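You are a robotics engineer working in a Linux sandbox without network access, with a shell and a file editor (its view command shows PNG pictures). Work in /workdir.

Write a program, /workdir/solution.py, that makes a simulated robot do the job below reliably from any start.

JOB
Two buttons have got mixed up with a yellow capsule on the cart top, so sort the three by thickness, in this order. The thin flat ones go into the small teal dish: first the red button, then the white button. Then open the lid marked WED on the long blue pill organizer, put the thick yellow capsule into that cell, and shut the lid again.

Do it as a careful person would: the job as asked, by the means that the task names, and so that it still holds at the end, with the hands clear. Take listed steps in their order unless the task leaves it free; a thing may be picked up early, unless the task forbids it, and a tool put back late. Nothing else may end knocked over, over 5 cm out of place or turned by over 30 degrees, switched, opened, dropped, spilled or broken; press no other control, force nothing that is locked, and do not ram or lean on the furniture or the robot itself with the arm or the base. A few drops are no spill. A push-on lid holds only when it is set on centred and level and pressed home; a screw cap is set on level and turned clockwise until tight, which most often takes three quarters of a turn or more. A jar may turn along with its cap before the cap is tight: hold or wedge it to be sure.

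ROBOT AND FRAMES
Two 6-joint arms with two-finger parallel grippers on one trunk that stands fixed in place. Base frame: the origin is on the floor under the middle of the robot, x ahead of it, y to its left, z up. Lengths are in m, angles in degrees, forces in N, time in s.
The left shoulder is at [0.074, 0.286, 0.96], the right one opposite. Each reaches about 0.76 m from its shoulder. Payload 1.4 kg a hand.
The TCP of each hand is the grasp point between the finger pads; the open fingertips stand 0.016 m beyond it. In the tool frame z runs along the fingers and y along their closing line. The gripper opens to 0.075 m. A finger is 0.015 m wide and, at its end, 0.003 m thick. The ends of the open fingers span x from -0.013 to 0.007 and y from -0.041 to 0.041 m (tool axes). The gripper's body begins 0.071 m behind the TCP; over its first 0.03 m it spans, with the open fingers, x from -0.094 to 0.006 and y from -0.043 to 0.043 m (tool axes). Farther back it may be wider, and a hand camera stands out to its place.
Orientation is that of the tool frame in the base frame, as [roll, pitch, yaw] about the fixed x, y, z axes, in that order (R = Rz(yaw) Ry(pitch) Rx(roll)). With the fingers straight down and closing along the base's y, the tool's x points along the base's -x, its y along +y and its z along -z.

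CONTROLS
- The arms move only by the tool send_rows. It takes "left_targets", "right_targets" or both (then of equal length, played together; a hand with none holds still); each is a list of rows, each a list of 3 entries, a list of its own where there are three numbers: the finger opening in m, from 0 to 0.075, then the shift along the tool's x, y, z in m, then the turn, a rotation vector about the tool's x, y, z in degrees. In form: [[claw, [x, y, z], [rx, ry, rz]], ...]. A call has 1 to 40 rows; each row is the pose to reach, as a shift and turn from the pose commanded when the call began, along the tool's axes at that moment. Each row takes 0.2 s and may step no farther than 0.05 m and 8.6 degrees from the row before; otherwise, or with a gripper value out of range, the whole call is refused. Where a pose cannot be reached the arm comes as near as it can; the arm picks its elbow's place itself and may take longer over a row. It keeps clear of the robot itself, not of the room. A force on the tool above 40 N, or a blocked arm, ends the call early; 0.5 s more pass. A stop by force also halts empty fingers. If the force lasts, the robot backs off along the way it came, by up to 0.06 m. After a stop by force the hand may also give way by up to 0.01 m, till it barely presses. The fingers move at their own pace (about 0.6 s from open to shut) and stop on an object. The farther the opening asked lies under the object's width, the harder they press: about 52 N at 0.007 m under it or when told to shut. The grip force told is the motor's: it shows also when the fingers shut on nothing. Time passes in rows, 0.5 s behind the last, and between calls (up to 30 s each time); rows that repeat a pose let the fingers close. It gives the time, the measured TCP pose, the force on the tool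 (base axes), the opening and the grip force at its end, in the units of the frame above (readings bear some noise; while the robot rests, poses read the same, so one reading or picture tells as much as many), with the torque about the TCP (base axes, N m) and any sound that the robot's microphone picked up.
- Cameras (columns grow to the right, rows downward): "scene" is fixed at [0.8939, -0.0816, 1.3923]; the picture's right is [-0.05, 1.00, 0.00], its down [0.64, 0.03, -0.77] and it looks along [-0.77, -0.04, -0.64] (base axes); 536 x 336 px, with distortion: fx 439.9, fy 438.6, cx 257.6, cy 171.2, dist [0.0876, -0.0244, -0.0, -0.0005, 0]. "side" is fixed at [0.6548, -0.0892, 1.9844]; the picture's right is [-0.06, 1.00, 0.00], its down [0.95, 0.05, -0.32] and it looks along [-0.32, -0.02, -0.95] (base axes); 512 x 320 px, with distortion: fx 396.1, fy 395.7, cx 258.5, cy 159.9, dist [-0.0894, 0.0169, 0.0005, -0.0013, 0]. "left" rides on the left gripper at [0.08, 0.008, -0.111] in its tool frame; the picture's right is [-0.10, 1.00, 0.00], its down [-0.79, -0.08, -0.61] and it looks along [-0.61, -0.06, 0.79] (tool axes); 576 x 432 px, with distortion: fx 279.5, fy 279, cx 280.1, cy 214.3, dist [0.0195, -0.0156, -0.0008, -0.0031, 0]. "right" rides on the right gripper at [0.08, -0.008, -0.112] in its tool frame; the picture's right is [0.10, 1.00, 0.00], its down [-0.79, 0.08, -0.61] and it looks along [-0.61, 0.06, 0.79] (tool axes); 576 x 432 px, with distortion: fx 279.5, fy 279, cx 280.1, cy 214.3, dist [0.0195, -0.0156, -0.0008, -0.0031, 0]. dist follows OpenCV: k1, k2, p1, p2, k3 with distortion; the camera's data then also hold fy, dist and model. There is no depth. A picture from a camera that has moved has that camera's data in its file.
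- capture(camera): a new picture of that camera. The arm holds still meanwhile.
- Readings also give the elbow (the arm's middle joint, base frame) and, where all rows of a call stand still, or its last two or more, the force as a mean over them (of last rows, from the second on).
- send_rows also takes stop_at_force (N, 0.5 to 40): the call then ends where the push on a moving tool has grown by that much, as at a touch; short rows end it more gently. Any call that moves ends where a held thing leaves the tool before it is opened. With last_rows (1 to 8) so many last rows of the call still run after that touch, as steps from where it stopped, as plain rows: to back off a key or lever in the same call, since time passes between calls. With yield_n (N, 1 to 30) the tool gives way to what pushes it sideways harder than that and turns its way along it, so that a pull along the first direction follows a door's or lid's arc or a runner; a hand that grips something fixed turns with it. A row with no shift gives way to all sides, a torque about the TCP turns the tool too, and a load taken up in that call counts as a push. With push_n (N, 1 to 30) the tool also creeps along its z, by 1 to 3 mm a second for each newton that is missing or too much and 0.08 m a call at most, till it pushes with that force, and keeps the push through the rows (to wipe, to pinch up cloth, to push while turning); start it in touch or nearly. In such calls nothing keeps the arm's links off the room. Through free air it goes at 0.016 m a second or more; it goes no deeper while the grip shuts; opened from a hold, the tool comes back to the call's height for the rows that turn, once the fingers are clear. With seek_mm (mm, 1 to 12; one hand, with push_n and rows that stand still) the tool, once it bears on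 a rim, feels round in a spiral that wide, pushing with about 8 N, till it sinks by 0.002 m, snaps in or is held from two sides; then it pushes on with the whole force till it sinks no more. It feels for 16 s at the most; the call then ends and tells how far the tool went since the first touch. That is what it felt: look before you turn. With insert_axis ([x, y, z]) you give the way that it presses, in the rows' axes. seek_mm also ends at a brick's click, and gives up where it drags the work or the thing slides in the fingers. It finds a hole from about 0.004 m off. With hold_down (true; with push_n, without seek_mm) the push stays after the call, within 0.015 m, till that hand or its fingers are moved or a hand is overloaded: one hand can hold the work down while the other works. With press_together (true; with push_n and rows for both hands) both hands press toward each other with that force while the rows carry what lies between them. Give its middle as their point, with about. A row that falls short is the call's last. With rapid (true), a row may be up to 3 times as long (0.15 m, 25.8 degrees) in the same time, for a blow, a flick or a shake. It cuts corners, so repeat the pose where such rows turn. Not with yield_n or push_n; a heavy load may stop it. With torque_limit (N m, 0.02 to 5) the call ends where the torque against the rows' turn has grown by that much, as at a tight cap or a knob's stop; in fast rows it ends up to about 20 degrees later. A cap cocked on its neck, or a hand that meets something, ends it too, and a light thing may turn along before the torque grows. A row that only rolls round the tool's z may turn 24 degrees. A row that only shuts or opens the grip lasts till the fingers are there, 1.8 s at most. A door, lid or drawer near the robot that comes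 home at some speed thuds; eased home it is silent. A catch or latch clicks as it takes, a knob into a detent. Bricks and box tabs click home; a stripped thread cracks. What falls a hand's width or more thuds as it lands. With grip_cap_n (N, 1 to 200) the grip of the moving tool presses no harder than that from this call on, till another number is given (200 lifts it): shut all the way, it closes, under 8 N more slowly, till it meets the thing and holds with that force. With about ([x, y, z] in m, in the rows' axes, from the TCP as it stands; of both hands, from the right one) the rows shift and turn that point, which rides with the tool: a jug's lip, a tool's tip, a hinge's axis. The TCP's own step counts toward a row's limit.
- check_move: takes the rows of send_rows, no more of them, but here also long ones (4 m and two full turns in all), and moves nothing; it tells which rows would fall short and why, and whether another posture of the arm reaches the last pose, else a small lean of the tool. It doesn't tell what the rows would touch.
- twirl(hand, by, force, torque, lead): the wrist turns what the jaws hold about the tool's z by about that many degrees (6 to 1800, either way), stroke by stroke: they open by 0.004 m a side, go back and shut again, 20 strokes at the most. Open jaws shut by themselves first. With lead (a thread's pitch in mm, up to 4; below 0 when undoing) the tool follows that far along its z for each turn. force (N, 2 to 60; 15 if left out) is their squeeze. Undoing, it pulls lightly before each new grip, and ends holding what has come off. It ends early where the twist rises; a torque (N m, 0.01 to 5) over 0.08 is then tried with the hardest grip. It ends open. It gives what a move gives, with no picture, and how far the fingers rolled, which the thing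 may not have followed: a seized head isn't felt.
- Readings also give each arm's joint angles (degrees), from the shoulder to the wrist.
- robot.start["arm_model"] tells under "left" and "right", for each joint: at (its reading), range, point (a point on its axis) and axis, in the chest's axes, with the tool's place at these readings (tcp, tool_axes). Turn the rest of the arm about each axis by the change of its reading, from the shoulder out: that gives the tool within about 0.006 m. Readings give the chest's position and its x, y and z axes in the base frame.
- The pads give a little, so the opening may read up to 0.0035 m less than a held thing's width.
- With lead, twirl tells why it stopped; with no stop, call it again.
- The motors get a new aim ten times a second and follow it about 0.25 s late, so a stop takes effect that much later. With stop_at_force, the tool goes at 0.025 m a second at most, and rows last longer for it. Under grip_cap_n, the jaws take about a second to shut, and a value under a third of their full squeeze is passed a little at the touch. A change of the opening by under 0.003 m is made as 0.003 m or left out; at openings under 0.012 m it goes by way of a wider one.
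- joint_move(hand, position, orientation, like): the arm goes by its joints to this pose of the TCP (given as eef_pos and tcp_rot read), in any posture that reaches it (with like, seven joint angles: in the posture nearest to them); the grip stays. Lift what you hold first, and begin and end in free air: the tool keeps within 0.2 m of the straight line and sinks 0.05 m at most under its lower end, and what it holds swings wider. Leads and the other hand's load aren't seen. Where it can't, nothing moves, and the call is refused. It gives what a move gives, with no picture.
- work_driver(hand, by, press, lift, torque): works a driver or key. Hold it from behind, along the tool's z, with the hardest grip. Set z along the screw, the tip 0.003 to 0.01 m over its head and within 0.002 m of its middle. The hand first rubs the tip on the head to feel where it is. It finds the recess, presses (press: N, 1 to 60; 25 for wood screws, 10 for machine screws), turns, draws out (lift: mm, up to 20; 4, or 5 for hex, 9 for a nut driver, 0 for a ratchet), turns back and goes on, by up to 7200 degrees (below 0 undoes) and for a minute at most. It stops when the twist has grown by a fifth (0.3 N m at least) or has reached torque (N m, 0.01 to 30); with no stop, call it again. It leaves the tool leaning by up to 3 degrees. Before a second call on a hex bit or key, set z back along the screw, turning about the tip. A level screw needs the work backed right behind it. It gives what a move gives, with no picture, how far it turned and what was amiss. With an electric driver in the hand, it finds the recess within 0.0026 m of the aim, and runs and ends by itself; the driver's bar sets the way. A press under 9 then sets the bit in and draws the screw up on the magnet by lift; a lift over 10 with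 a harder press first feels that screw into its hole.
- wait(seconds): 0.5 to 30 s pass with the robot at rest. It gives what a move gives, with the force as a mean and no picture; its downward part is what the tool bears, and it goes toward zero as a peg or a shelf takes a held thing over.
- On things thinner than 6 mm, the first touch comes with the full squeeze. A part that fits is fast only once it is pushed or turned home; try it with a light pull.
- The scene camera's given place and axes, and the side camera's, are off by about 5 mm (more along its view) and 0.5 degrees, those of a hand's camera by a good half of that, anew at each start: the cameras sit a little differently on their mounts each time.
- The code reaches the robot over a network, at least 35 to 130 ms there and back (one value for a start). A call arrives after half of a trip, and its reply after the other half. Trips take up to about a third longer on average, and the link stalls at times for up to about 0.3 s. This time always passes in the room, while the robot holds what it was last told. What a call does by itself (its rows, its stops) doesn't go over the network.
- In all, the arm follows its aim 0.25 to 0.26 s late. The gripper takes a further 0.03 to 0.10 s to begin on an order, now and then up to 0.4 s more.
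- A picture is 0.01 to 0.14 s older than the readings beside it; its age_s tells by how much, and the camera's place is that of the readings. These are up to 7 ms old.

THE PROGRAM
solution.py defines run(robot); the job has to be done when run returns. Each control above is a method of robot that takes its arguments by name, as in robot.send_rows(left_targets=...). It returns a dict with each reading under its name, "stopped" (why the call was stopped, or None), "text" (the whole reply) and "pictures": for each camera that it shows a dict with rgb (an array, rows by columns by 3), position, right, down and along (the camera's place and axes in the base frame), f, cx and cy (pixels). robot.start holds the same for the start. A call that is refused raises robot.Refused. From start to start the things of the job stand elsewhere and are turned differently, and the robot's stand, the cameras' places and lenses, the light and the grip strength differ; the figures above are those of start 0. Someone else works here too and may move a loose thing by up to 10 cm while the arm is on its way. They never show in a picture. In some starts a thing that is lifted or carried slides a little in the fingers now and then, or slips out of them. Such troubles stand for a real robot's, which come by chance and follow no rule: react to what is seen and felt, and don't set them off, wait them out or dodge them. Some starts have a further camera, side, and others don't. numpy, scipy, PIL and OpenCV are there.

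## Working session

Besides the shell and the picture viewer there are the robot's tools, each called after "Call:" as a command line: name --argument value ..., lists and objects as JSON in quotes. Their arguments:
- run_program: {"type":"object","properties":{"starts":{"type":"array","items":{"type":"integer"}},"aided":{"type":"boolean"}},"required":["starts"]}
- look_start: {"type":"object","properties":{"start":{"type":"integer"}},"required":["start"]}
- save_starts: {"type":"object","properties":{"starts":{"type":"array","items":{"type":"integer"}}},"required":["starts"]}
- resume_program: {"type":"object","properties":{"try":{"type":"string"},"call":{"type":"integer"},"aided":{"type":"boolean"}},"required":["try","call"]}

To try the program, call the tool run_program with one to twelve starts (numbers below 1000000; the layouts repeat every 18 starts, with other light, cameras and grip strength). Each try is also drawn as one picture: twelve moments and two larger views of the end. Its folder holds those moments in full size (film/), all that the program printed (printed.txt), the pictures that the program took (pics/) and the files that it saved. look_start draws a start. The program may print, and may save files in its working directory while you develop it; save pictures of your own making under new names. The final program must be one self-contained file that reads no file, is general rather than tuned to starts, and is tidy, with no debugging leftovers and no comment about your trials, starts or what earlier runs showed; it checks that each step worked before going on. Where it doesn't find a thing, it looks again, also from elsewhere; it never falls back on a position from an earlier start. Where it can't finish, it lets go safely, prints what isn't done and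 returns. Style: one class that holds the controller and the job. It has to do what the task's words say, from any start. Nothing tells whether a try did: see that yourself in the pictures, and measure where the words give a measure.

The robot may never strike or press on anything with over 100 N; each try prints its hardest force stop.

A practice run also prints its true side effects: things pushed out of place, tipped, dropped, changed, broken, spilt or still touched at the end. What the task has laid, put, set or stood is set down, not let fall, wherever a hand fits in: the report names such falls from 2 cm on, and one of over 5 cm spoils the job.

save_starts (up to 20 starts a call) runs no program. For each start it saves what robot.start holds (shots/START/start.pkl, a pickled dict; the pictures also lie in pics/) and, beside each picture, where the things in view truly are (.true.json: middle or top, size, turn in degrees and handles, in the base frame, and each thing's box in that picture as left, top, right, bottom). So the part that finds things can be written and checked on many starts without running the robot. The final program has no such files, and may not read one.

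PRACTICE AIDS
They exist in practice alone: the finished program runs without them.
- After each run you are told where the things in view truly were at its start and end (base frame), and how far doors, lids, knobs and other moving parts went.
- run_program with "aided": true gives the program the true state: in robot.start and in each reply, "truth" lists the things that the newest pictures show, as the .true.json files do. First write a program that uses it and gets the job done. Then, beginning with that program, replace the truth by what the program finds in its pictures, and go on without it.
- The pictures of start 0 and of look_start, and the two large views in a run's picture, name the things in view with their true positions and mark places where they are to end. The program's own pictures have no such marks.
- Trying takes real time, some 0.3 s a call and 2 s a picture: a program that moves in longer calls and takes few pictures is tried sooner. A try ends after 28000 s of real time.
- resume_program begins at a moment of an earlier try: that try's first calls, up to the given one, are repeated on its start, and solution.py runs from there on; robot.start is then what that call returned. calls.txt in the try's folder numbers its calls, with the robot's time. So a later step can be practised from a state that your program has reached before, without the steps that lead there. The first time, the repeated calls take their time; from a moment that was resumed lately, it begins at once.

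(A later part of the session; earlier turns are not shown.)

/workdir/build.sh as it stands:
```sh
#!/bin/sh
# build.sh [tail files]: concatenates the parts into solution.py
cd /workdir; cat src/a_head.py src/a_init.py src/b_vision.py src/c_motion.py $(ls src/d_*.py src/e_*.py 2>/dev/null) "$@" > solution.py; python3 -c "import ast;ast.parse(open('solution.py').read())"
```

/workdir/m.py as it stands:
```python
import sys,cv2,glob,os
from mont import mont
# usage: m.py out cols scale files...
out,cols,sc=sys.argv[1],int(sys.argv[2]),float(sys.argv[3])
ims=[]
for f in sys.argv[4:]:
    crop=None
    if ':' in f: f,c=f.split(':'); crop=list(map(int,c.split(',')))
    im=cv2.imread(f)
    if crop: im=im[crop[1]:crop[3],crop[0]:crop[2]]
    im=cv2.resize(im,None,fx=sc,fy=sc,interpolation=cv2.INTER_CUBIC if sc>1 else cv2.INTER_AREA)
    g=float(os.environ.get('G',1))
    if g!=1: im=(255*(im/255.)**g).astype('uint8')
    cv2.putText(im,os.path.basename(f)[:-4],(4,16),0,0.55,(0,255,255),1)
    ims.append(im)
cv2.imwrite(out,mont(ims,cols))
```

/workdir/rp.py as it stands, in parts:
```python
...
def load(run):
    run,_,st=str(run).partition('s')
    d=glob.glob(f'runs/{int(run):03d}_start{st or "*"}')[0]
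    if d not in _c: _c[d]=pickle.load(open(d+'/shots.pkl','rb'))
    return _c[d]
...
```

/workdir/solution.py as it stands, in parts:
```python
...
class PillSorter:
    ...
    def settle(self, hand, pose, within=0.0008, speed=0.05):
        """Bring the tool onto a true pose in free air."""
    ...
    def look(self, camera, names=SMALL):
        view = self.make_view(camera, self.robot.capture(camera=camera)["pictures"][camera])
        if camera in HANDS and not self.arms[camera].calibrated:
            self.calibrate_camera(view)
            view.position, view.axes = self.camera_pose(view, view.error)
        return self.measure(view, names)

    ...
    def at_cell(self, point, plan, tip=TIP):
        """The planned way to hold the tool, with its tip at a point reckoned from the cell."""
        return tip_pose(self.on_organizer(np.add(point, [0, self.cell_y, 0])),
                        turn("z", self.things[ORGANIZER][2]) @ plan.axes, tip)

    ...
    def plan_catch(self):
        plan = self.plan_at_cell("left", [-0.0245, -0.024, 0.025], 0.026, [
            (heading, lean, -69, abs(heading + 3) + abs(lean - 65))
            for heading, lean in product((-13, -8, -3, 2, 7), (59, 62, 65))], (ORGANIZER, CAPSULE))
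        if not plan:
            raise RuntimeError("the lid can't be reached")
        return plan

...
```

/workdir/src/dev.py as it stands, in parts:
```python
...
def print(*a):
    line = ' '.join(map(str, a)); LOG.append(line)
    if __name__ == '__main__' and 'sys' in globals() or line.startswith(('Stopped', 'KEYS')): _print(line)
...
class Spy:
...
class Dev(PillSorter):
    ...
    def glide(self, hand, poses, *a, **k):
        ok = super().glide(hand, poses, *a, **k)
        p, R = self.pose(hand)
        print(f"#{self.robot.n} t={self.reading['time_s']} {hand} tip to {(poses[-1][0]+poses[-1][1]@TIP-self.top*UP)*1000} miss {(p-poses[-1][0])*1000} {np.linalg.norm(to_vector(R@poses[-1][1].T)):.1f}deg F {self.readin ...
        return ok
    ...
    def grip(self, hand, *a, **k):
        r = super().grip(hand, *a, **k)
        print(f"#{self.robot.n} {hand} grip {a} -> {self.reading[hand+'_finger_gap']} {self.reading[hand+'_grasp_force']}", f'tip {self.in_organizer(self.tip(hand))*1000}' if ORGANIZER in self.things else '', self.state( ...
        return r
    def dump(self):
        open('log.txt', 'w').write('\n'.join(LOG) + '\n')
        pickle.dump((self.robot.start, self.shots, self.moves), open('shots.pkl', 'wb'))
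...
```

Call:
run_program --starts '[0,1,2,3]' --aided true

```text
start 0: the program ran to its end; ended at 358 s after 144 calls; force stops 0; side effects: none; picture: runs/024_start0/film.png
truly, at the start (base frame, m): coat button middle [0.356, -0.119, 0.802], turned -9.0 degrees; pill dish middle [0.47, -0.217, 0.81], turned 0.0 degrees; coat button middle [0.379, -0.207, 0.802], turned 74.0 degrees; morning pill organizer wednesday lid middle [0.465, -0.027, 0.826], turned to -0.0 degrees (shut 0.0, open 110.0); fish oil capsule middle [0.38, 0.039, 0.805], turned 160.0 degrees; morning pill organizer wednesday cell top [0.47, -0.027, 0.804], turned -90.0 degrees; morning pill organizer saturday lid middle [0.465, -0.134, 0.826], turned to -0.0 degrees (shut 0.0, open 110.0); morning pill organizer monday lid middle [0.465, 0.044, 0.826], turned to -0.0 degrees (shut 0.0, open 110.0); morning pill organizer friday lid middle [0.465, -0.099, 0.826], turned to -0.0 degrees (shut 0.0, open 110.0); morning pill organizer sunday lid middle [0.465, 0.08, 0.826], turned to -0.0 degrees (shut 0.0, open 110.0); morning pill organizer tuesday lid middle [0.465, 0.009, 0.826], turned to -0.0 degrees (shut 0.0, open 110.0); morning pill organizer thursday lid middle [0.465, -0.063, 0.826], turned to -0.0 degrees (shut 0.0, open 110.0); morning pill organizer middle [0.47, -0.027, 0.812], turned -90.0 degrees; microwave timer middle [0.383, 0.32, 0.93], turned to 0.0 degrees (shut 0.0, open 200.0); cart leaf bracket middle [0.339, 0.334, 0.733], turned to 0.0 degrees (shut 0.0, open 90.0); lid middle [0.75, -0.237, 1.01], turned 90.0 degrees
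truly, at the end (base frame, m): coat button middle [0.455, -0.22, 0.807], turned -10.0 degrees; pill dish middle [0.47, -0.219, 0.81], turned 0.0 degrees; coat button middle [0.487, -0.219, 0.807], turned 75.0 degrees; morning pill organizer wednesday lid middle [0.468, -0.026, 0.826], turned to -0.0 degrees (shut 0.0, open 110.0); morning pill organizer wednesday cell top [0.473, -0.026, 0.804], turned -90.0 degrees; cart leaf bracket middle [0.339, 0.334, 0.733], turned to 0.0 degrees (shut 0.0, open 90.0); morning pill organizer saturday lid middle [0.467, -0.134, 0.826], turned to -0.0 degrees (shut 0.0, open 110.0); morning pill organizer friday lid middle [0.467, -0.098, 0.826], turned to -0.0 degrees (shut 0.0, open 110.0); microwave door middle [0.403, 0.576, 0.972], turned to 0.0 degrees (shut 0.0, open 100.0); morning pill organizer sunday lid middle [0.468, 0.081, 0.826], turned to -0.0 degrees (shut 0.0, open 110.0); morning pill organizer thursday lid middle [0.467, -0.062, 0.826], turned to -0.0 degrees (shut 0.0, open 110.0); morning pill organizer monday lid middle [0.468, 0.045, 0.826], turned to -0.0 degrees (shut 0.0, open 110.0); utensil carousel turntable middle [0.5, 0.468, 1.148], turned to 0.0 degrees (shut 0.0, open 360.0); morning pill organizer middle [0.473, -0.026, 0.812], turned -90.0 degrees; morning pill organizer tuesday lid middle [0.468, 0.009, 0.826], turned to -0.0 degrees (shut 0.0, open 110.0); microwave middle [0.591, 0.52, 0.967], turned -90.0 degrees
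truly, parts that move: morning pill organizer wednesday lid turns from 0 (shut) to 110 (open) degrees: -0 at the start, -0 to 109.6 on the way, -0 at the end; morning pill organizer saturday lid turns from 0 (shut) to 110 (open) degrees: -0 at the start, -0 to -0 on the way, -0 at the end; morning pill organizer monday lid turns from 0 (shut) to 110 (open) degrees: -0 at the start, -0 to -0 on the way, -0 at the end; morning pill organizer friday lid turns from 0 (shut) to 110 (open) degrees: -0 at the start, -0 to -0 on the way, -0 at the end; morning pill organizer sunday lid turns from 0 (shut) to 110 (open) degrees: -0 at the start, -0 to -0 on the way, -0 at the end; morning pill organizer tuesday lid turns from 0 (shut) to 110 (open) degrees: -0 at the start, -0 to -0 on the way, -0 at the end; morning pill organizer thursday lid turns from 0 (shut) to 110 (open) degrees: -0 at the start, -0 to -0 on the way, -0 at the end; microwave timer turns from 0 (shut) to 200 (open) degrees: 0 at the start, 0 to 0 on the way, 0 at the end
KEYS calls 144 cpu 38

start 1: the program ran to its end; ended at 393 s after 156 calls; force stops 0; side effects: none; picture: runs/024_start1/film.png
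truly, at the start (base frame, m): coat button middle [0.393, 0.035, 0.802], turned 26.0 degrees; pill dish middle [0.548, -0.111, 0.81], turned 45.0 degrees; coat button middle [0.356, -0.113, 0.802], turned -94.0 degrees; morning pill organizer wednesday lid middle [0.465, 0.106, 0.826], turned to -0.0 degrees (shut 0.0, open 110.0); fish oil capsule middle [0.385, 0.109, 0.805], turned -159.0 degrees; morning pill organizer wednesday cell top [0.47, 0.106, 0.804], turned -90.0 degrees; microwave power dial middle [0.383, 0.37, 1.04], turned to 180.0 degrees (shut 0.0, open 180.0); microwave timer middle [0.383, 0.37, 0.93], turned to 0.0 degrees (shut 0.0, open 200.0); morning pill organizer monday lid middle [0.465, 0.177, 0.826], turned to -0.0 degrees (shut 0.0, open 110.0); morning pill organizer sunday lid middle [0.465, 0.213, 0.826], turned to -0.0 degrees (shut 0.0, open 110.0); morning pill organizer tuesday lid middle [0.465, 0.142, 0.826], turned to -0.0 degrees (shut 0.0, open 110.0); morning pill organizer thursday lid middle [0.465, 0.07, 0.826], turned to -0.0 degrees (shut 0.0, open 110.0); morning pill organizer middle [0.47, 0.106, 0.812], turned -90.0 degrees; morning pill organizer saturday lid middle [0.465, -0.001, 0.826], turned to -0.0 degrees (shut 0.0, open 110.0); morning pill organizer friday lid middle [0.465, 0.034, 0.826], turned to -0.0 degrees (shut 0.0, open 110.0); cart leaf bracket middle [0.339, 0.384, 0.733], turned to 0.0 degrees (shut 0.0, open 90.0)
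truly, at the end (base frame, m): coat button middle [0.572, -0.108, 0.807], turned 26.0 degrees; pill dish middle [0.548, -0.109, 0.81], turned 44.0 degrees; coat button middle [0.538, -0.109, 0.807], turned -96.0 degrees; morning pill organizer wednesday lid middle [0.477, 0.103, 0.826], turned to -0.0 degrees (shut 0.0, open 110.0); morning pill organizer wednesday cell top [0.482, 0.102, 0.804], turned -95.0 degrees; microwave timer middle [0.383, 0.37, 0.93], turned to 0.0 degrees (shut 0.0, open 200.0); microwave power dial middle [0.383, 0.37, 1.04], turned to 180.0 degrees (shut 0.0, open 180.0); morning pill organizer sunday lid middle [0.486, 0.21, 0.826], turned to -0.0 degrees (shut 0.0, open 110.0); cart leaf bracket middle [0.339, 0.384, 0.733], turned to 0.0 degrees (shut 0.0, open 90.0); morning pill organizer monday lid middle [0.483, 0.174, 0.826], turned to -0.0 degrees (shut 0.0, open 110.0); morning pill organizer tuesday lid middle [0.48, 0.138, 0.826], turned to -0.0 degrees (shut 0.0, open 110.0); morning pill organizer middle [0.482, 0.103, 0.812], turned -95.0 degrees; morning pill organizer thursday lid middle [0.475, 0.067, 0.83], turned to 7.6 degrees (shut 0.0, open 110.0); morning pill organizer friday lid middle [0.472, 0.032, 0.826], turned to -0.0 degrees (shut 0.0, open 110.0); morning pill organizer saturday lid middle [0.469, -0.004, 0.826], turned to -0.0 degrees (shut 0.0, open 110.0); microwave door middle [0.403, 0.626, 0.972], turned to 0.0 degrees (shut 0.0, open 100.0)
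truly, parts that move: morning pill organizer wednesday lid turns from 0 (shut) to 110 (open) degrees: -0 at the start, -0 to 103.6 on the way, -0 at the end; microwave power dial turns from 0 (shut) to 180 (open) degrees: 180 at the start, 180 to 180 on the way, 180 at the end; microwave timer turns from 0 (shut) to 200 (open) degrees: 0 at the start, 0 to 0 on the way, 0 at the end; morning pill organizer monday lid turns from 0 (shut) to 110 (open) degrees: -0 at the start, -0 to -0 on the way, -0 at the end; morning pill organizer sunday lid turns from 0 (shut) to 110 (open) degrees: -0 at the start, -0 to -0 on the way, -0 at the end; morning pill organizer tuesday lid turns from 0 (shut) to 110 (open) degrees: -0 at the start, -0 to -0 on the way, -0 at the end; morning pill organizer thursday lid turns from 0 (shut) to 110 (open) degrees: -0 at the start, -0 to 13.8 on the way, 7.6 at the end; morning pill organizer saturday lid turns from 0 (shut) to 110 (open) degrees: -0 at the start, -0 to -0 on the way, -0 at the end
KEYS calls 156 cpu 38

start 2: the program ran to its end; ended at 318 s after 105 calls; force stops 0; side effects: none; picture: runs/024_start2/film.png
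truly, at the start (base frame, m): coat button middle [0.358, 0.008, 0.802], turned 146.0 degrees; pill dish middle [0.53, -0.174, 0.81], turned -15.0 degrees; coat button middle [0.396, -0.026, 0.802], turned -31.0 degrees; morning pill organizer wednesday lid middle [0.465, 0.059, 0.826], turned to -0.0 degrees (shut 0.0, open 110.0); fish oil capsule middle [0.412, 0.038, 0.805], turned -66.0 degrees; morning pill organizer wednesday cell top [0.47, 0.059, 0.804], turned -90.0 degrees; microwave power dial middle [0.383, 0.32, 1.04], turned to 180.0 degrees (shut 0.0, open 180.0); microwave timer middle [0.383, 0.32, 0.93], turned to 0.0 degrees (shut 0.0, open 200.0); morning pill organizer monday lid middle [0.465, 0.13, 0.826], turned to -0.0 degrees (shut 0.0, open 110.0); morning pill organizer sunday lid middle [0.465, 0.166, 0.826], turned to -0.0 degrees (shut 0.0, open 110.0); morning pill organizer tuesday lid middle [0.465, 0.095, 0.826], turned to -0.0 degrees (shut 0.0, open 110.0); morning pill organizer thursday lid middle [0.465, 0.023, 0.826], turned to -0.0 degrees (shut 0.0, open 110.0); morning pill organizer saturday lid middle [0.465, -0.048, 0.826], turned to -0.0 degrees (shut 0.0, open 110.0); morning pill organizer middle [0.47, 0.059, 0.812], turned -90.0 degrees; morning pill organizer friday lid middle [0.465, -0.013, 0.826], turned to -0.0 degrees (shut 0.0, open 110.0); cart leaf bracket middle [0.339, 0.334, 0.733], turned to 0.0 degrees (shut 0.0, open 90.0)
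truly, at the end (base frame, m): coat button middle [0.519, -0.173, 0.807], turned 147.0 degrees; pill dish middle [0.53, -0.171, 0.81], turned -14.0 degrees; coat button middle [0.55, -0.167, 0.807], turned -15.0 degrees; morning pill organizer wednesday lid middle [0.465, 0.059, 0.826], turned to -0.0 degrees (shut 0.0, open 110.0); fish oil capsule middle [0.412, 0.038, 0.805], turned -66.0 degrees; morning pill organizer wednesday cell top [0.47, 0.059, 0.804], turned -90.0 degrees; cart leaf bracket middle [0.339, 0.334, 0.733], turned to 0.0 degrees (shut 0.0, open 90.0); morning pill organizer sunday lid middle [0.465, 0.166, 0.826], turned to -0.0 degrees (shut 0.0, open 110.0); morning pill organizer monday lid middle [0.465, 0.13, 0.826], turned to -0.0 degrees (shut 0.0, open 110.0); morning pill organizer tuesday lid middle [0.465, 0.095, 0.826], turned to -0.0 degrees (shut 0.0, open 110.0); morning pill organizer middle [0.47, 0.059, 0.812], turned -90.0 degrees; morning pill organizer saturday lid middle [0.465, -0.048, 0.826], turned to -0.0 degrees (shut 0.0, open 110.0); microwave door middle [0.403, 0.576, 0.972], turned to 0.0 degrees (shut 0.0, open 100.0); morning pill organizer thursday lid middle [0.465, 0.023, 0.826], turned to -0.0 degrees (shut 0.0, open 110.0); utensil carousel turntable middle [0.5, 0.468, 1.148], turned to 0.0 degrees (shut 0.0, open 360.0); morning pill organizer friday lid middle [0.465, -0.013, 0.826], turned to -0.0 degrees (shut 0.0, open 110.0)
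truly, parts that move: morning pill organizer wednesday lid turns from 0 (shut) to 110 (open) degrees: -0 at the start, -0 to -0 on the way, -0 at the end; microwave power dial turns from 0 (shut) to 180 (open) degrees: 180 at the start, 180 to 180 on the way, 180 at the end; microwave timer turns from 0 (shut) to 200 (open) degrees: 0 at the start, 0 to 0 on the way, 0 at the end; morning pill organizer monday lid turns from 0 (shut) to 110 (open) degrees: -0 at the start, -0 to -0 on the way, -0 at the end; morning pill organizer sunday lid turns from 0 (shut) to 110 (open) degrees: -0 at the start, -0 to -0 on the way, -0 at the end; morning pill organizer tuesday lid turns from 0 (shut) to 110 (open) degrees: -0 at the start, -0 to -0 on the way, -0 at the end; morning pill organizer thursday lid turns from 0 (shut) to 110 (open) degrees: -0 at the start, -0 to -0 on the way, -0 at the end; morning pill organizer saturday lid turns from 0 (shut) to 110 (open) degrees: -0 at the start, -0 to -0 on the way, -0 at the end
Stopped, as the capsule couldn't be moved. Not done: open the WED lid, put the capsule into the WED cell, shut the WED lid.
KEYS calls 105 cpu 48

start 3: the program ran to its end; ended at 420 s after 171 calls; force stops 0; side effects: none; picture: runs/024_start3/film.png
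truly, at the start (base frame, m): coat button middle [0.396, -0.053, 0.802], turned 56.0 degrees; pill dish middle [0.516, -0.195, 0.81], turned 124.0 degrees; coat button middle [0.39, -0.109, 0.802], turned 119.0 degrees; morning pill organizer wednesday lid middle [0.495, 0.02, 0.826], turned to -0.0 degrees (shut 0.0, open 110.0); fish oil capsule middle [0.437, 0.009, 0.805], turned 26.0 degrees; morning pill organizer wednesday cell top [0.5, 0.02, 0.804], turned -90.0 degrees; microwave timer middle [0.383, 0.32, 0.93], turned to 0.0 degrees (shut 0.0, open 200.0); morning pill organizer saturday lid middle [0.495, -0.087, 0.826], turned to -0.0 degrees (shut 0.0, open 110.0); morning pill organizer friday lid middle [0.495, -0.052, 0.826], turned to -0.0 degrees (shut 0.0, open 110.0); morning pill organizer monday lid middle [0.495, 0.091, 0.826], turned to -0.0 degrees (shut 0.0, open 110.0); morning pill organizer sunday lid middle [0.495, 0.127, 0.826], turned to -0.0 degrees (shut 0.0, open 110.0); morning pill organizer tuesday lid middle [0.495, 0.056, 0.826], turned to -0.0 degrees (shut 0.0, open 110.0); morning pill organizer thursday lid middle [0.495, -0.016, 0.826], turned to -0.0 degrees (shut 0.0, open 110.0); morning pill organizer middle [0.5, 0.02, 0.812], turned -90.0 degrees; cart leaf bracket middle [0.339, 0.334, 0.733], turned to 0.0 degrees (shut 0.0, open 90.0)
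truly, at the end (base frame, m): coat button middle [0.501, -0.193, 0.807], turned 58.0 degrees; pill dish middle [0.516, -0.193, 0.81], turned 125.0 degrees; coat button middle [0.534, -0.195, 0.807], turned 123.0 degrees; morning pill organizer wednesday lid middle [0.498, 0.021, 0.826], turned to -0.0 degrees (shut 0.0, open 110.0); morning pill organizer wednesday cell top [0.503, 0.021, 0.804], turned -90.0 degrees; cart leaf bracket middle [0.339, 0.334, 0.733], turned to 0.0 degrees (shut 0.0, open 90.0); morning pill organizer sunday lid middle [0.499, 0.128, 0.826], turned to -0.0 degrees (shut 0.0, open 110.0); microwave door middle [0.403, 0.576, 0.972], turned to 0.0 degrees (shut 0.0, open 100.0); morning pill organizer monday lid middle [0.499, 0.093, 0.826], turned to -0.0 degrees (shut 0.0, open 110.0); morning pill organizer saturday lid middle [0.498, -0.086, 0.826], turned to -0.0 degrees (shut 0.0, open 110.0); utensil carousel turntable middle [0.5, 0.468, 1.148], turned to 0.0 degrees (shut 0.0, open 360.0); morning pill organizer tuesday lid middle [0.499, 0.057, 0.826], turned to -0.0 degrees (shut 0.0, open 110.0); morning pill organizer friday lid middle [0.498, -0.05, 0.826], turned to -0.0 degrees (shut 0.0, open 110.0); microwave middle [0.591, 0.52, 0.967], turned -90.0 degrees; morning pill organizer thursday lid middle [0.498, -0.014, 0.826], turned to -0.0 degrees (shut 0.0, open 110.0); morning pill organizer middle [0.503, 0.021, 0.812], turned -90.0 degrees
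truly, parts that move: morning pill organizer wednesday lid turns from 0 (shut) to 110 (open) degrees: -0 at the start, -0 to 107.4 on the way, -0 at the end; microwave timer turns from 0 (shut) to 200 (open) degrees: 0 at the start, 0 to 0 on the way, 0 at the end; morning pill organizer saturday lid turns from 0 (shut) to 110 (open) degrees: -0 at the start, -0 to -0 on the way, -0 at the end; morning pill organizer friday lid turns from 0 (shut) to 110 (open) degrees: -0 at the start, -0 to -0 on the way, -0 at the end; morning pill organizer monday lid turns from 0 (shut) to 110 (open) degrees: -0 at the start, -0 to -0 on the way, -0 at the end; morning pill organizer sunday lid turns from 0 (shut) to 110 (open) degrees: -0 at the start, -0 to -0 on the way, -0 at the end; morning pill organizer tuesday lid turns from 0 (shut) to 110 (open) degrees: -0 at the start, -0 to -0 on the way, -0 at the end; morning pill organizer thursday lid turns from 0 (shut) to 110 (open) degrees: -0 at the start, -0 to -0 on the way, -0 at the end
KEYS calls 171 cpu 45
```

```bash
cd /workdir; awk '/== hold_org/{p=1} /== fill_cell/{p=0} p' runs/024_start1/log.txt | cut -c1-220
```

```text
== hold_organizer #76
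   plan right {'gap': 0.0, 'room': 0.061, 'merit': 12.0, 'left_over': 47.565} lean 34 head 75
#77 right grip (0.0, 20.0) -> 0.0 35.8 tip [-218.5 -394.5  151.1] 
#78 t=206.0 right tip to [462.5  36.8  60.6] miss [0.3 1.8 2.3] 0.7deg F [-1.5, -1.1, 1.1] 
#79 look left err [  1.   14.2 -11.7   2.8   2.2  -2.4] A org[1.5 7.7]
#80 t=208.3 right tip to [460.   35.6  37.6] miss [0.1 0.9 1.5] 0.3deg F [-0.7, -0.2, 1.9] 
#81 t=210.3 right tip to [460.   35.6  28.6] miss [-0.3  0.6  4.4] 0.4deg F [2.8, 2.4, 3.7] 
#82 bear right [-0. -0. -8.] F [1.0, 0.3, 10.8] tip [-12.  -78.6  31.8] org [([0.47, 0.106, 0.812], -90.0, 0)] lid [-0.0] 
#83 bear right [ -0.  -0. -16.] F [-0.5, -0.6, 17.6] tip [-12.4 -79.3  30.4] org [([0.47, 0.106, 0.812], -90.0, 0)] lid [-0.0] 
#84 look left err [  0.7  13.9 -12.    2.9   1.9  -2.3] A org[1.8 8. ]
== undo_catch 0.0 #84
#85 t=218.9 left tip to [416.9  89.8  35. ] miss [-0.8  0.9 -1.4] 0.3deg F [0.5, -0.3, 2.2] 
#86 t=220.7 left tip to [425.9  89.8  25. ] miss [-0.7  0.6 -0.8] 0.4deg F [-1.5, 1.0, 2.5] 
#87 t=222.2 left tip to [425.9  89.8  25. ] miss [ 0.1  0.5 -0.3] 0.2deg F [-2.0, 0.9, 1.6] 
#88 t=224.8 left tip to [447.4  89.9  25. ] miss [-0.9  0.3  0.1] 0.4deg F [-3.1, 1.2, 2.1] 
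   #89 | stopped in row 5 (left hand): the held thing left the tool; the commanded pose is now the measured one ['stopped in row 5 (left hand): the held thing left the tool; the commanded pose is now the measured one']
#89 left grip (0.0105, 45.0) -> 0.0109 0.0 tip [-19.3 -26.5  39.9] org [([0.483, 0.102, 0.812], -95.0, 0)] lid [19.8] [('thursday', 13.8)]
#90 left grip (0.04,) -> 0.0406 0.0 tip [-21.1 -25.8  35. ] org [([0.483, 0.102, 0.812], -95.0, 0)] lid [15.5] [('thursday', 8.8)]
#91 t=231.8 left tip to [406.9  89.7  45. ] miss [-3.8  0.4 -8.5] 2.7deg F [2.4, -1.6, -3.0] 
#92 bear right [ -0.  -0. -14.] F [-0.9, -1.2, 15.5] tip [ -8.3 -78.8  30.3] org [([0.483, 0.102, 0.812], -95.0, 0)] lid [15.4] [('thursday', 8.7)]
#93 look left err [ -2.   16.6 -14.7   2.3   1.2  -0.9]  org[-6.4 12. ]
== swing_lid #93
#94 t=239.6 left tip to [437.9 102.2  32.9] miss [-3.4  1.  -8.6] 2.4deg F [-2.6, 0.2, 3.5] 
#95 t=241.2 left tip to [437.9 102.2  32.9] miss [ 0.6  2.3 -0.7] 0.7deg F [1.3, -1.8, -2.6] 
#96 t=242.8 left tip to [437.9 102.2  32.9] miss [ 0.5 -0.1  1.2] 0.3deg F [0.1, -1.6, -2.8] 
#97 t=244.8 left tip to [455.9 101.9  32.9] miss [-2.1 -0.5 -4.3] 0.9deg F [-2.8, 0.3, 2.5] 
#98 t=247.6 left tip to [462.7 102.7  64.7] miss [-1.8 -0.6 -5.9] 1.0deg F [-1.0, 0.2, -2.9] 
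#99 t=251.2 left tip to [523.7 101.6  91.9] miss [ -3.1  -2.  -11.5] 1.9deg F [-1.9, 0.7, 0.7] 
#100 t=254.8 left tip to [419.  107.5 106.9] miss [ 2.5 -3.6  0.4] 0.2deg F [2.6, -1.6, -1.3] 
#101 bear right [-0. -0. -3.] F [0.7, 0.0, 5.5] tip [-11.9 -77.4  32.1] org [([0.483, 0.102, 0.812], -95.0, 0)] lid [103.6] [('thursday', 8.2)]
#102 t=261.2 right tip to [464.7  36.7  82.1] miss [ 1.2  0.5 -2.5] 0.9deg F [-0.2, -0.7, -2.0] 
#103 t=269.3 right tip to [ 260. -280.  150.] miss [2.2 0.7 6.6] 1.9deg F [1.7, 0.7, 1.4] 
   plan left {'gap': 0.04, 'room': 0.066, 'merit': 12.0, 'left_over': 17.299} lean 10 head 0
#105 t=280.8 left tip to [456.6 114.  120. ] miss [  7.7  -7.1 -11.2] 1.7deg F [-4.8, 2.5, -1.4] 
#106 look left err [-4.  13.  -6.   0.2  0.  -1.2] A org[1.9 9.8] dis[ 4.6 -1.8] red[ 5.8 -4.1] whi[ 5.4 -4.2]
   LID 104 org [([0.483, 0.102, 0.812], -95.0, 0)] lid [103.6] [('thursday', 8.2)]
```

```bash
cd /workdir && awk '/== open_lid/{p=1} p' runs/024_start2/log.txt | cut -c1-200 | head -40; grep -n "==" runs/024_start2/log.txt | head -12
```

```text
== open_lid #56
#57 t=145.2 right tip to [ 260. -280.  150.] miss [3.9 1.1 3.5] 1.3deg F [2.4, 2.3, 0.8] 
   plan left {'gap': 0.075, 'room': 0.1, 'merit': 12.0, 'left_over': 24.542} lean 10 head 0
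#58 t=152.8 left tip to [387.5  63.6 120. ] miss [ 1.5 -0.3  3.8] 0.6deg F [-4.2, 3.2, -1.8] 
#59 look left err [ -9.1   8.2 -13.4  -0.2   1.   -1. ] A org[-12.8   4.2] dis[ 0.5 -1.3] red[ 1.  -2.1] whi[ 1.8 -4.3] cap[ 0.3 -1. ]
#60 left grip (0.075,) -> 0.075 0.0 tip [-77.3   8.3 110.4] org [([0.47, 0.059, 0.812], -90.0, 0)] lid [-0.0] 
   plan left {'gap': 0.075, 'room': 0.042, 'merit': 12.0, 'left_over': 46.833} lean 25 head 0
#61 t=160.0 left tip to [447.2  63.2  70. ] miss [-2.5 -0.1 -2. ] 0.4deg F [0.2, -1.0, 2.5] 
#62 look left err [-13.6   8.4 -13.4   0.1   1.   -1.4] A org[-10.9   4.4] red[ 0.2 -3.6] whi[ 0.8 -4.8] cap[-0.5 -0.2] tips [-5.3  0.2  3.7] True
   plan left {'gap': 0.075, 'room': 0.102, 'merit': 12.0, 'left_over': 19.146} lean 10 head 0
#63 t=166.1 left tip to [380.6  42.2 120. ] miss [-0.2  1.5 -0.3] 0.4deg F [-4.1, 3.8, -1.1] 
#64 look left err [-12.6   9.8 -11.2  -0.    0.7  -1. ] A org[-11.3   3.7] dis[-0.6 -1.6] red[-0.  -2.7] whi[ 1.3 -4.5] cap[-0.7  0.7]
   plan left {'gap': 0.026, 'room': 0.015, 'merit': 12.0, 'left_over': 28.676} lean 65 head -3
== pick_up capsule #64
   plan left {'gap': 0.075, 'room': 0.102, 'merit': 12.0, 'left_over': 19.216} lean 10 head 0
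#65 t=172.1 left tip to [380.   42.4 120. ] miss [ 0.4 -1.9  0.2] 0.2deg F [-1.1, 1.2, -0.6] 
#66 look left err [-12.5  10.  -10.8  -0.1   0.9  -0.9] A org[-11.5   3.7] dis[-0.3 -1.7] red[ 0.2 -2.5] whi[ 1.4 -4.6] cap[-0.1  0.6]
   plan left {'name': 'capsule', 'gap': 0.024, 'heading': -82.674, 'lean': 20.0, 'room': 0.002, 'merit': -3.761, 'left_over': 52.766} lean 20 head -83
   plan right {'name': 'capsule', 'gap': 0.024, 'heading': 121.326, 'lean': -6.0, 'room': 0.004, 'merit': -4.068, 'left_over': 8.462} lean 6 head -59
   plan left {'gap': 0.024, 'heading': -0.183, 'room': 0.014, 'merit': 11.35, 'left_over': 50.046} lean 20 head -0
   plan right {'gap': 0.024, 'heading': -0.183, 'room': 0.014, 'merit': 7.45, 'left_over': 50.108} lean 20 head -0
#67 left grip (0.024,) -> 0.024 0.0 tip [-78.1 -22.4 120.4] org [([0.47, 0.059, 0.812], -90.0, 0)] lid [-0.0] 
#68 t=182.3 left tip to [400.3  42.3  45. ] miss [-0.4 -0.8  1.6] 0.1deg F [0.5, -0.1, 1.9] 
#69 look left err [-12.5  12.3 -10.    0.5   0.9  -0.7]  org[-12.    3.7] whi[ 2.4 -8.1]
== pick_up capsule #69
   plan left {'gap': 0.024, 'room': 0.102, 'merit': 12.0, 'left_over': 20.005} lean 10 head 0
#70 t=190.5 left tip to [380.3  42.3 120. ] miss [-0.3  1.9 -3.2] 0.8deg F [0.2, -0.7, -1.4] 
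#71 look left err [-12.8  10.6 -11.5  -0.3   1.   -1. ] A org[-11.6   4. ] dis[-0.2 -2.7] red[ 0.4 -3.1] whi[ 1.6 -5.1] cap[-0.2  0.4]
   plan left {'name': 'capsule', 'gap': 0.024, 'heading': -82.575, 'lean': 20.0, 'room': 0.002, 'merit': -3.658, 'left_over': 52.667} lean 20 head -83
   plan right {'name': 'capsule', 'gap': 0.024, 'heading': 121.425, 'lean': -6.0, 'room': 0.004, 'merit': -3.958, 'left_over': 8.556} lean 6 head -59
   plan left {'gap': 0.024, 'heading': -0.123, 'room': 0.014, 'merit': 11.35, 'left_over': 49.721} lean 20 head -0
   plan right {'gap': 0.024, 'heading': -0.123, 'room': 0.014, 'merit': 7.45, 'left_over': 50.099} lean 20 head -0
#72 left grip (0.024,) -> 0.024 0.0 tip [-78.8 -20.8 115.5] org [([0.47, 0.059, 0.812], -90.0, 0)] lid [-0.0] 
#73 t=200.2 left tip to [400.2  42.4  45. ] miss [ 2.8 -0.   2.3] 0.7deg F [0.2, -0.5, 1.5] 
#74 look left err [-12.5  11.8  -9.7   0.4   1.1  -0.7]  org[-12.2   4. ] whi[ 2.6 -8.3]
== pick_up capsule #74
   plan left {'gap': 0.024, 'room': 0.102, 'merit': 12.0, 'left_over': 20.295} lean 10 head 0
#75 t=208.5 left tip to [380.2  42.4 120. ] miss [ 0.5 -0.7 -0.3] 0.5deg F [0.8, -0.3, -1.7] 
#76 look left err [-12.9  10.7 -11.3  -0.3   1.   -1.1] A org[-11.7   3.7] dis[ 0.  -2.8] red[ 0.7 -3. ] whi[ 1.8 -5.4] cap[-0.2  0.6]
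   plan left {'name': 'capsule', 'gap': 0.024, 'heading': -81.574, 'lean': 20.0, 'room': 0.002, 'merit': -3.797, 'left_over': 53.036} lean 20 head -82
1:== survey #0
11:== sort_button red button #6
12:== pick_up red button #6
33:== put_in_dish red button #20
48:== sort_button white button #32
49:== pick_up white button #32
69:== put_in_dish white button #45
83:== open_lid #56
96:== pick_up capsule #64
107:== pick_up capsule #69
118:== pick_up capsule #74
129:== pick_up capsule #79
```

```bash
cd /workdir && python3 rp.py 24s2:69 ; G=0.8 python3 m.py view/b.png 2 0.6 runs/024_start2/o069_left.jpg runs/024_start1/o084_left.jpg runs/024_start1/o093_left.jpg runs/024_start1/o106_left.jpg; for s in 0 3; do awk '/== hold_org/{p=1} /== swing_lid/{p=0} p' runs/024_start$s/log.txt | grep "grip\|look\|bear\||" | cut -c1-220; done
```

```text
24s2 69 left err [-12.5  12.3 -10.    0.5   0.9  -0.7]  org[-12.    3.7] whi[ 2.4 -8.1]
     white button [ 541.6 -173.5  116.8] [0.99, 0.47, 1.0, 83.71]
     white button [ 585.4 -212.2   97. ] [1.0, 0.26, 0.5, 52.02]
     white button [394.   47.6  48.9] [1.34, 0.43, 0.19, 28.6]
     white button [ 541.5 -172.3  140.3] [1.0, 0.56, 1.0, 59.17]
     white button [ 607.6 -245.   244.2] [1.14, 0.33, 0.14, 40.98]
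     white button [496.7 -94.9 179.8] [1.06, 0.09, 0.18, 28.36]
     capsule [398.1  42.4 110.3] [0.97, 0.29, 0.92, 87.35]
     capsule [397.5  43.9  97.8] [0.97, 0.32, 0.86, 87.4]
     capsule [417.2 101.5  76.2] [1.05, 0.18, 0.19, 26.23]
     capsule [380.8 107.  117.2] [0.98, 0.19, 0.28, 10.72]
#71 right grip (0.0, 20.0) -> 0.0 16.0 tip [-229.  -242.3  149.7] 
#73 look left err [16.9 -4.1 -6.8  1.1  1.1  0.5] A org[13.  -9.1]
#76 bear right [-0. -0. -8.] F [-0.6, -0.5, 9.6] tip [-11.5 -79.4  32.6] org [([0.47, -0.027, 0.812], -90.0, 0)] lid [-0.0] 
#77 bear right [ -0.  -0. -16.] F [-0.4, -0.7, 19.3] tip [-11.7 -79.9  30.4] org [([0.47, -0.027, 0.812], -90.0, 0)] lid [-0.0] 
#78 look left err [16.6 -4.3 -6.7  1.2  1.   0.5] A org[13.3 -8.9]
#83 left grip (0.0105, 45.0) -> 0.0108 3.4 tip [-25.  -23.8  26.4] org [([0.472, -0.027, 0.812], -91.0, 0)] lid [9.1] 
#84 left grip (0.04,) -> 0.0397 0.1 tip [-25.7 -24.6  26.8] org [([0.472, -0.027, 0.812], -90.0, 0)] lid [9.0] 
#86 bear right [ -0.  -0. -14.] F [-0.7, -0.8, 16.8] tip [-10.9 -79.9  30.9] org [([0.472, -0.027, 0.812], -90.0, 0)] lid [9.0] 
#87 look left err [15.2 -3.3 -6.4  0.4  1.2  0.1] A org[ 12.8 -10. ]
#99 right grip (0.0, 20.0) -> 0.0 38.5 tip [-247.8 -297.2  151.9] 
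#101 look left err [-7.7 -1.4  2.3  1.6 -0.2 -2.2] A org[ 0.2 -0.6]
#104 bear right [-0. -0. -8.] F [-1.5, -1.5, 9.9] tip [-11.1 -77.9  35.8] org [([0.501, 0.021, 0.812], -90.0, 0)] lid [-0.0] 
#105 bear right [ -0.  -0. -16.] F [-2.6, -0.7, 18.2] tip [-11.3 -79.6  33.5] org [([0.501, 0.021, 0.812], -90.0, 0)] lid [-0.0] 
#106 look left err [-8.2 -1.8  2.4  1.7 -0.2 -2.2] A org[-0.3 -1.1]
#110 left grip (0.0105, 45.0) -> 0.0099 2.9 tip [-25.  -22.7  23.5] org [([0.502, 0.021, 0.812], -90.0, 0)] lid [7.8] 
#111 left grip (0.04,) -> 0.0399 0.0 tip [-25.  -22.8  23.5] org [([0.503, 0.021, 0.812], -90.0, 0)] lid [7.7] 
#113 bear right [ -0.  -0. -14.] F [-4.2, -1.3, 16.7] tip [-10.8 -79.3  33.7] org [([0.503, 0.021, 0.812], -90.0, 0)] lid [7.6] 
#114 look left err [-9.4  0.3  3.8  1.8 -0.7 -1.8]  org[-1.1 -1.1]
```

View /workdir/view/b.png

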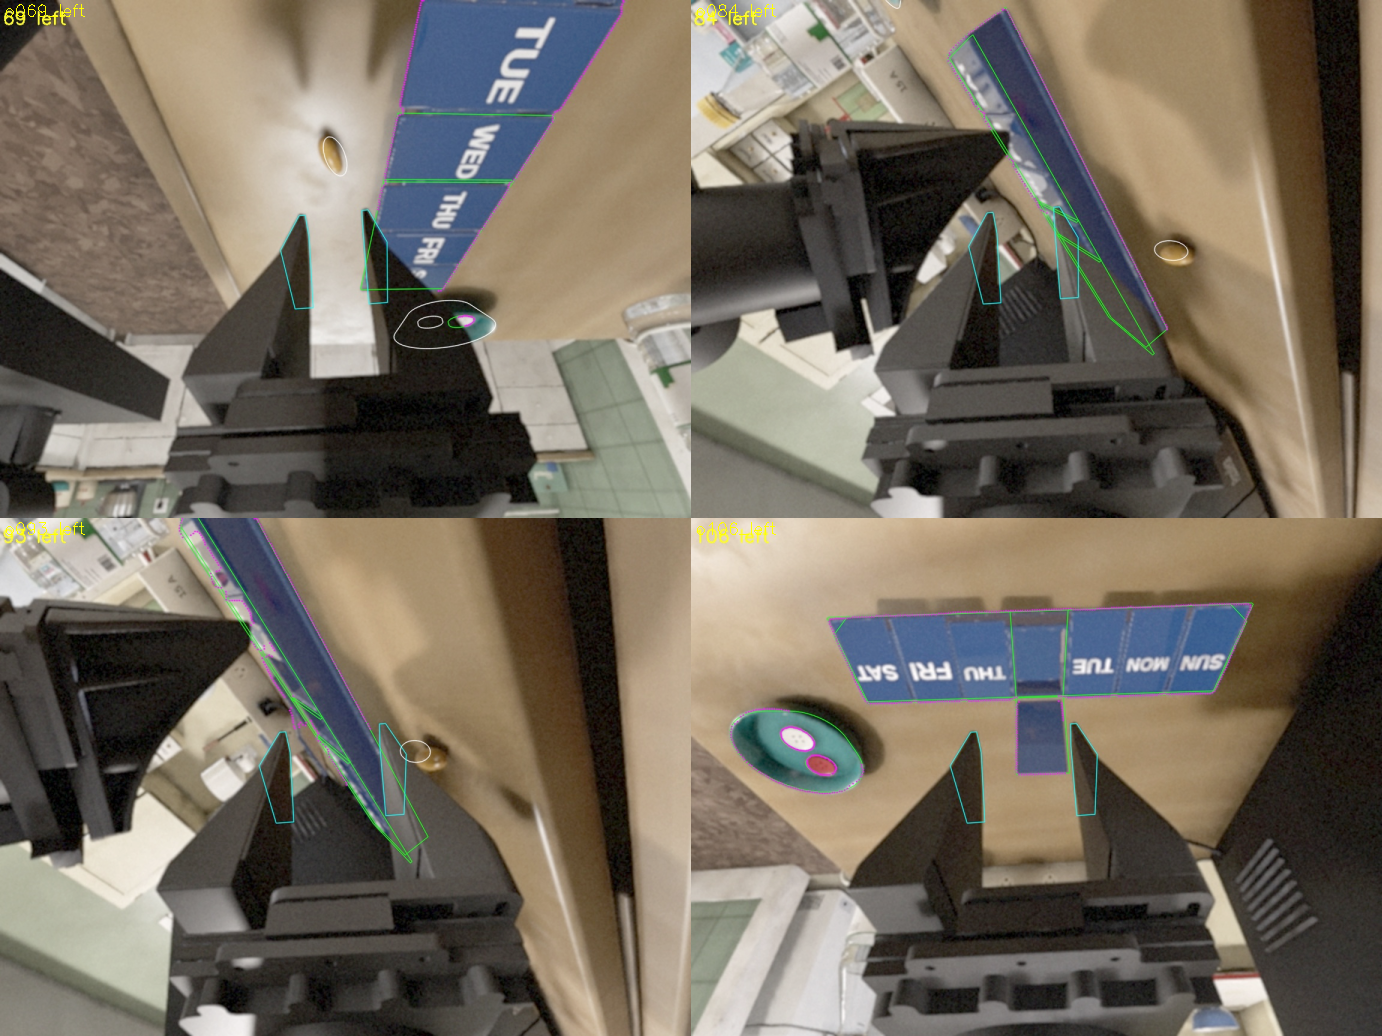

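```bash
cd /workdir && sed -n '1,6p;80,95p' runs/024_start1/calls.txt | cut -c1-150; cat exp/e10.py | head -50
```

```text
1 5.5 s send_rows
2 10.7 s send_rows
3 10.7 s capture
4 13.1 s send_rows
5 17.4 s send_rows
6 17.5 s capture
80 208.3 s send_rows
81 210.3 s send_rows
82 213.2 s send_rows
83 216.2 s send_rows
84 216.3 s capture
85 218.9 s send_rows
86 220.7 s send_rows
87 222.2 s send_rows
88 224.8 s send_rows
89 227.6 s send_rows
90 229.0 s send_rows
91 231.8 s send_rows
92 236.9 s send_rows
93 237.0 s capture
94 239.6 s send_rows
95 241.2 s send_rows
def hold(c):
    h = c.plan_on_organizer("right", [-0.012, -0.078, LID_TOP], 0.0, [
        (heading, lean, 0, 0.1 * abs(heading - 75) + 0.3 * abs(lean - 34))
        for heading, lean in product(range(55, 96, 5), (26, 30, 34, 38))], spare=12)
    c.arms["right"].parked = False
    c.grip("right", 0.0)
    c.travel("right", shifted(h.pose, 0.035 * UP), 0.07)
    c.glance("right")
    c.settle("right", shifted(h.pose, 0.012 * UP), 0.002)
    c.glide("right", [shifted(h.pose, 0.003 * UP)], 0.02, touching=True)
    return c.bear("right", -8 * UP) and c.bear("right", -16 * UP)
def lid(c, h, lean, roll):
    axes = hand_axes(h, lean, roll)
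    def at(x, y, z, tip=TIP):
        return tip_pose(c.on_organizer([x, y, z]), turn('z', c.things[ORGANIZER][2]) @ axes, tip)
    show = lambda s: print(s, (c.tip('left') - c.on_organizer(np.zeros(3))) * 1000, c.reading['left_finger_gap'], c.reading['left_grasp_force'], c.reading['left_force'], c.reading['right_force'], c.state())
    y0 = -0.024
    print('SPARE', c.reach('left', at(-0.025, y0, 0.025)), c.clearance(at(-0.025, y0, 0.025), 0.026, [ORGANIZER]))
    c.grip("left", 0.026, 200.0)
    c.travel("left", at(-0.075, -0.055, 0.065), 0.06)
    hold(c)
    c.look("left", ())
    c.settle("left", at(-0.055, y0, 0.035), 0.003)
    c.settle("left", at(-0.046, y0, 0.025), 0.001)
    c.glide("left", [at(-0.0245, y0, 0.025)], 0.02, touching=True); show('IN')
    c.robot.capture(camera='left')
    for f in (4, 10, 16, 25):
        c.grip('left', 0.0, f); show(f'PINCH {f}')
    c.robot.capture(camera='left'); c.robot.capture(camera='scene')
    gap = 0.026
    c.grip('left', gap, 200); show('OPEN')
    finger = TIP + [0, gap / 2, 0]
    c.glide('left', [at(-0.030, -0.005, 0.017, finger)], 0.03, touching=True); show('SHIFT')
    for a in (12, 30, 50, 70, 90, 105):
        r = 0.053
        c.glide('left', [at(HINGE_X - r * np.cos(np.radians(a)), -0.004, HINGE_Z + r * np.sin(np.radians(a)), finger)], 0.03, touching=True)
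        show(f'ARC {a}')
        if a in (12, 50, 105): c.robot.capture(camera='left')
    c.glide('left', [at(-0.06, 0, 0.09, finger)], 0.05); show('BACK')
    c.lid_angle = 105
    c.bear('right', -3 * UP)
    c.glide('right', [shifted(c.pose('right'), np.array([0, -0.01, 0.05]))], 0.05); show('FREE')
    c.park('right')
    c.look_down(c.on_organizer([-0.02, 0, 0])); c.look('scene', ())
def shut(c):
    c.grip('left', 0.0, 200)
    o = c.plan_on_organizer('left', [0.062, 0, 0.07], 0.0, [(0, l, 0, .3 * abs(l - 10)) for l in range(10, 51, 2)])
    at = lambda x, z: tip_pose(c.on_organizer([x, 0, z]), o.pose[1])
    show = lambda s: print(s, (c.tip('left') - c.on_organizer(np.zeros(3))) * 1000, c.reading['left_force'], c.state())
    c.travel('left', at(0.075, 0.11), 0.11)
```

```bash
cd /workdir && cat > mkres.py <<'E'
# mkres.py run(s start) n exp/x.py : solution.py that continues from the look at call n (resume_program try, call=n)
exec(open('rp.py').read().split("if __name__")[0])
import base64,os,zlib
S,shots,M=load(sys.argv[1]); before=[s for s in shots if s[0]==int(sys.argv[2])][-1][3]
blob=base64.b64encode(zlib.compress(pickle.dumps(before))).decode()
open('/tmp/res.py','w').write(f'''
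import base64, zlib
def run(robot):
    c = Dev.__new__(Dev); c.shots, c.moves, c.robot = [], [], Spy(robot); c.robot.n = {sys.argv[2]}
    c.__dict__.update(pickle.loads(zlib.decompress(base64.b64decode("{blob}"))))
    c.reading.update({{k: v for k, v in robot.start.items() if k != "pictures"}})
    try: job(c)
    finally: c.dump(); print('KEYS', 'calls', c.robot.n)
''')
os.system(f'./build.sh src/dev.py /tmp/res.py {sys.argv[3]}')
E
cat > exp/r1.py <<'E'
def job(c):
    c.look('left', ()); plan = c.plan_catch(); y = -0.024
    c.settle("left", c.at_cell([-0.055, y, 0.035], plan), 0.003)
    c.settle("left", c.at_cell([-0.046, y, 0.025], plan), 0.001)
    c.glide("left", [c.at_cell([-0.0245, y, 0.025], plan)], 0.02, touching=True)
    c.robot.capture(camera='left')
    for gap in (0.0225, 0.0194, 0.0163, 0.0132, 0.0101):
        c.grip('left', gap, 45, rows=5); print('   F', c.reading['left_force'], c.reading['left_ft_torque'], c.reading['right_force'], c.reading['left_eef_pos'], c.reading['left_tcp_rot'])
        c.robot.capture(camera='left')
E
python3 mkres.py 24s1 84 exp/r1.py
```

```text
(no output)
```

Call:
resume_program --try "024_start1" --call 84 --aided true

```text
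start 1: the program ran to its end; ended at 234 s after 16 calls; force stops 0; side effects: pill box thursday is still touched; pill box friday is still touched; picture: runs/025_start1/film.png
truly, at the start (base frame, m): coat button middle [0.393, 0.035, 0.802], turned 26.0 degrees; pill dish middle [0.548, -0.111, 0.81], turned 45.0 degrees; coat button middle [0.356, -0.113, 0.802], turned -94.0 degrees; morning pill organizer wednesday lid middle [0.465, 0.106, 0.826], turned to -0.0 degrees (shut 0.0, open 110.0); fish oil capsule middle [0.385, 0.109, 0.805], turned -159.0 degrees; morning pill organizer wednesday cell top [0.47, 0.106, 0.804], turned -90.0 degrees; microwave power dial middle [0.383, 0.37, 1.04], turned to 180.0 degrees (shut 0.0, open 180.0); microwave timer middle [0.383, 0.37, 0.93], turned to 0.0 degrees (shut 0.0, open 200.0); morning pill organizer monday lid middle [0.465, 0.177, 0.826], turned to -0.0 degrees (shut 0.0, open 110.0); morning pill organizer sunday lid middle [0.465, 0.213, 0.826], turned to -0.0 degrees (shut 0.0, open 110.0); morning pill organizer tuesday lid middle [0.465, 0.142, 0.826], turned to -0.0 degrees (shut 0.0, open 110.0); morning pill organizer thursday lid middle [0.465, 0.07, 0.826], turned to -0.0 degrees (shut 0.0, open 110.0); morning pill organizer middle [0.47, 0.106, 0.812], turned -90.0 degrees; morning pill organizer saturday lid middle [0.465, -0.001, 0.826], turned to -0.0 degrees (shut 0.0, open 110.0); morning pill organizer friday lid middle [0.465, 0.034, 0.826], turned to -0.0 degrees (shut 0.0, open 110.0); cart leaf bracket middle [0.339, 0.384, 0.733], turned to 0.0 degrees (shut 0.0, open 90.0)
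truly, at the end (base frame, m): coat button middle [0.572, -0.108, 0.807], turned 26.0 degrees; pill dish middle [0.548, -0.109, 0.81], turned 44.0 degrees; coat button middle [0.538, -0.109, 0.807], turned -96.0 degrees; morning pill organizer wednesday lid middle [0.469, 0.106, 0.832], turned to 11.0 degrees (shut 0.0, open 110.0); fish oil capsule middle [0.385, 0.109, 0.805], turned -159.0 degrees; morning pill organizer wednesday cell top [0.474, 0.106, 0.804], turned -91.0 degrees; morning pill organizer friday lid middle [0.467, 0.035, 0.826], turned to -0.0 degrees (shut 0.0, open 110.0); morning pill organizer saturday lid middle [0.467, -0.001, 0.826], turned to -0.0 degrees (shut 0.0, open 110.0); morning pill organizer thursday lid middle [0.468, 0.071, 0.826], turned to 0.1 degrees (shut 0.0, open 110.0); morning pill organizer middle [0.474, 0.106, 0.812], turned -91.0 degrees; morning pill organizer tuesday lid middle [0.47, 0.142, 0.826], turned to -0.0 degrees (shut 0.0, open 110.0); morning pill organizer monday lid middle [0.47, 0.178, 0.826], turned to -0.0 degrees (shut 0.0, open 110.0); morning pill organizer sunday lid middle [0.471, 0.213, 0.826], turned to -0.0 degrees (shut 0.0, open 110.0); microwave timer middle [0.383, 0.37, 0.93], turned to 0.0 degrees (shut 0.0, open 200.0); water bottle middle [0.75, -0.104, 0.906], turned 90.0 degrees; cart leaf bracket middle [0.339, 0.384, 0.733], turned to 0.0 degrees (shut 0.0, open 90.0)
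truly, parts that move: morning pill organizer wednesday lid turns from 0 (shut) to 110 (open) degrees: -0 at the start, -0 to 11.1 on the way, 11 at the end; microwave power dial turns from 0 (shut) to 180 (open) degrees: 180 at the start, 180 to 180 on the way, 180 at the end; microwave timer turns from 0 (shut) to 200 (open) degrees: 0 at the start, 0 to 0 on the way, 0 at the end; morning pill organizer monday lid turns from 0 (shut) to 110 (open) degrees: -0 at the start, -0 to -0 on the way, -0 at the end; morning pill organizer sunday lid turns from 0 (shut) to 110 (open) degrees: -0 at the start, -0 to -0 on the way, -0 at the end; morning pill organizer tuesday lid turns from 0 (shut) to 110 (open) degrees: -0 at the start, -0 to -0 on the way, -0 at the end; morning pill organizer thursday lid turns from 0 (shut) to 110 (open) degrees: -0 at the start, -0 to 0.1 on the way, 0.1 at the end; morning pill organizer saturday lid turns from 0 (shut) to 110 (open) degrees: -0 at the start, -0 to -0 on the way, -0 at the end
KEYS calls 100
```

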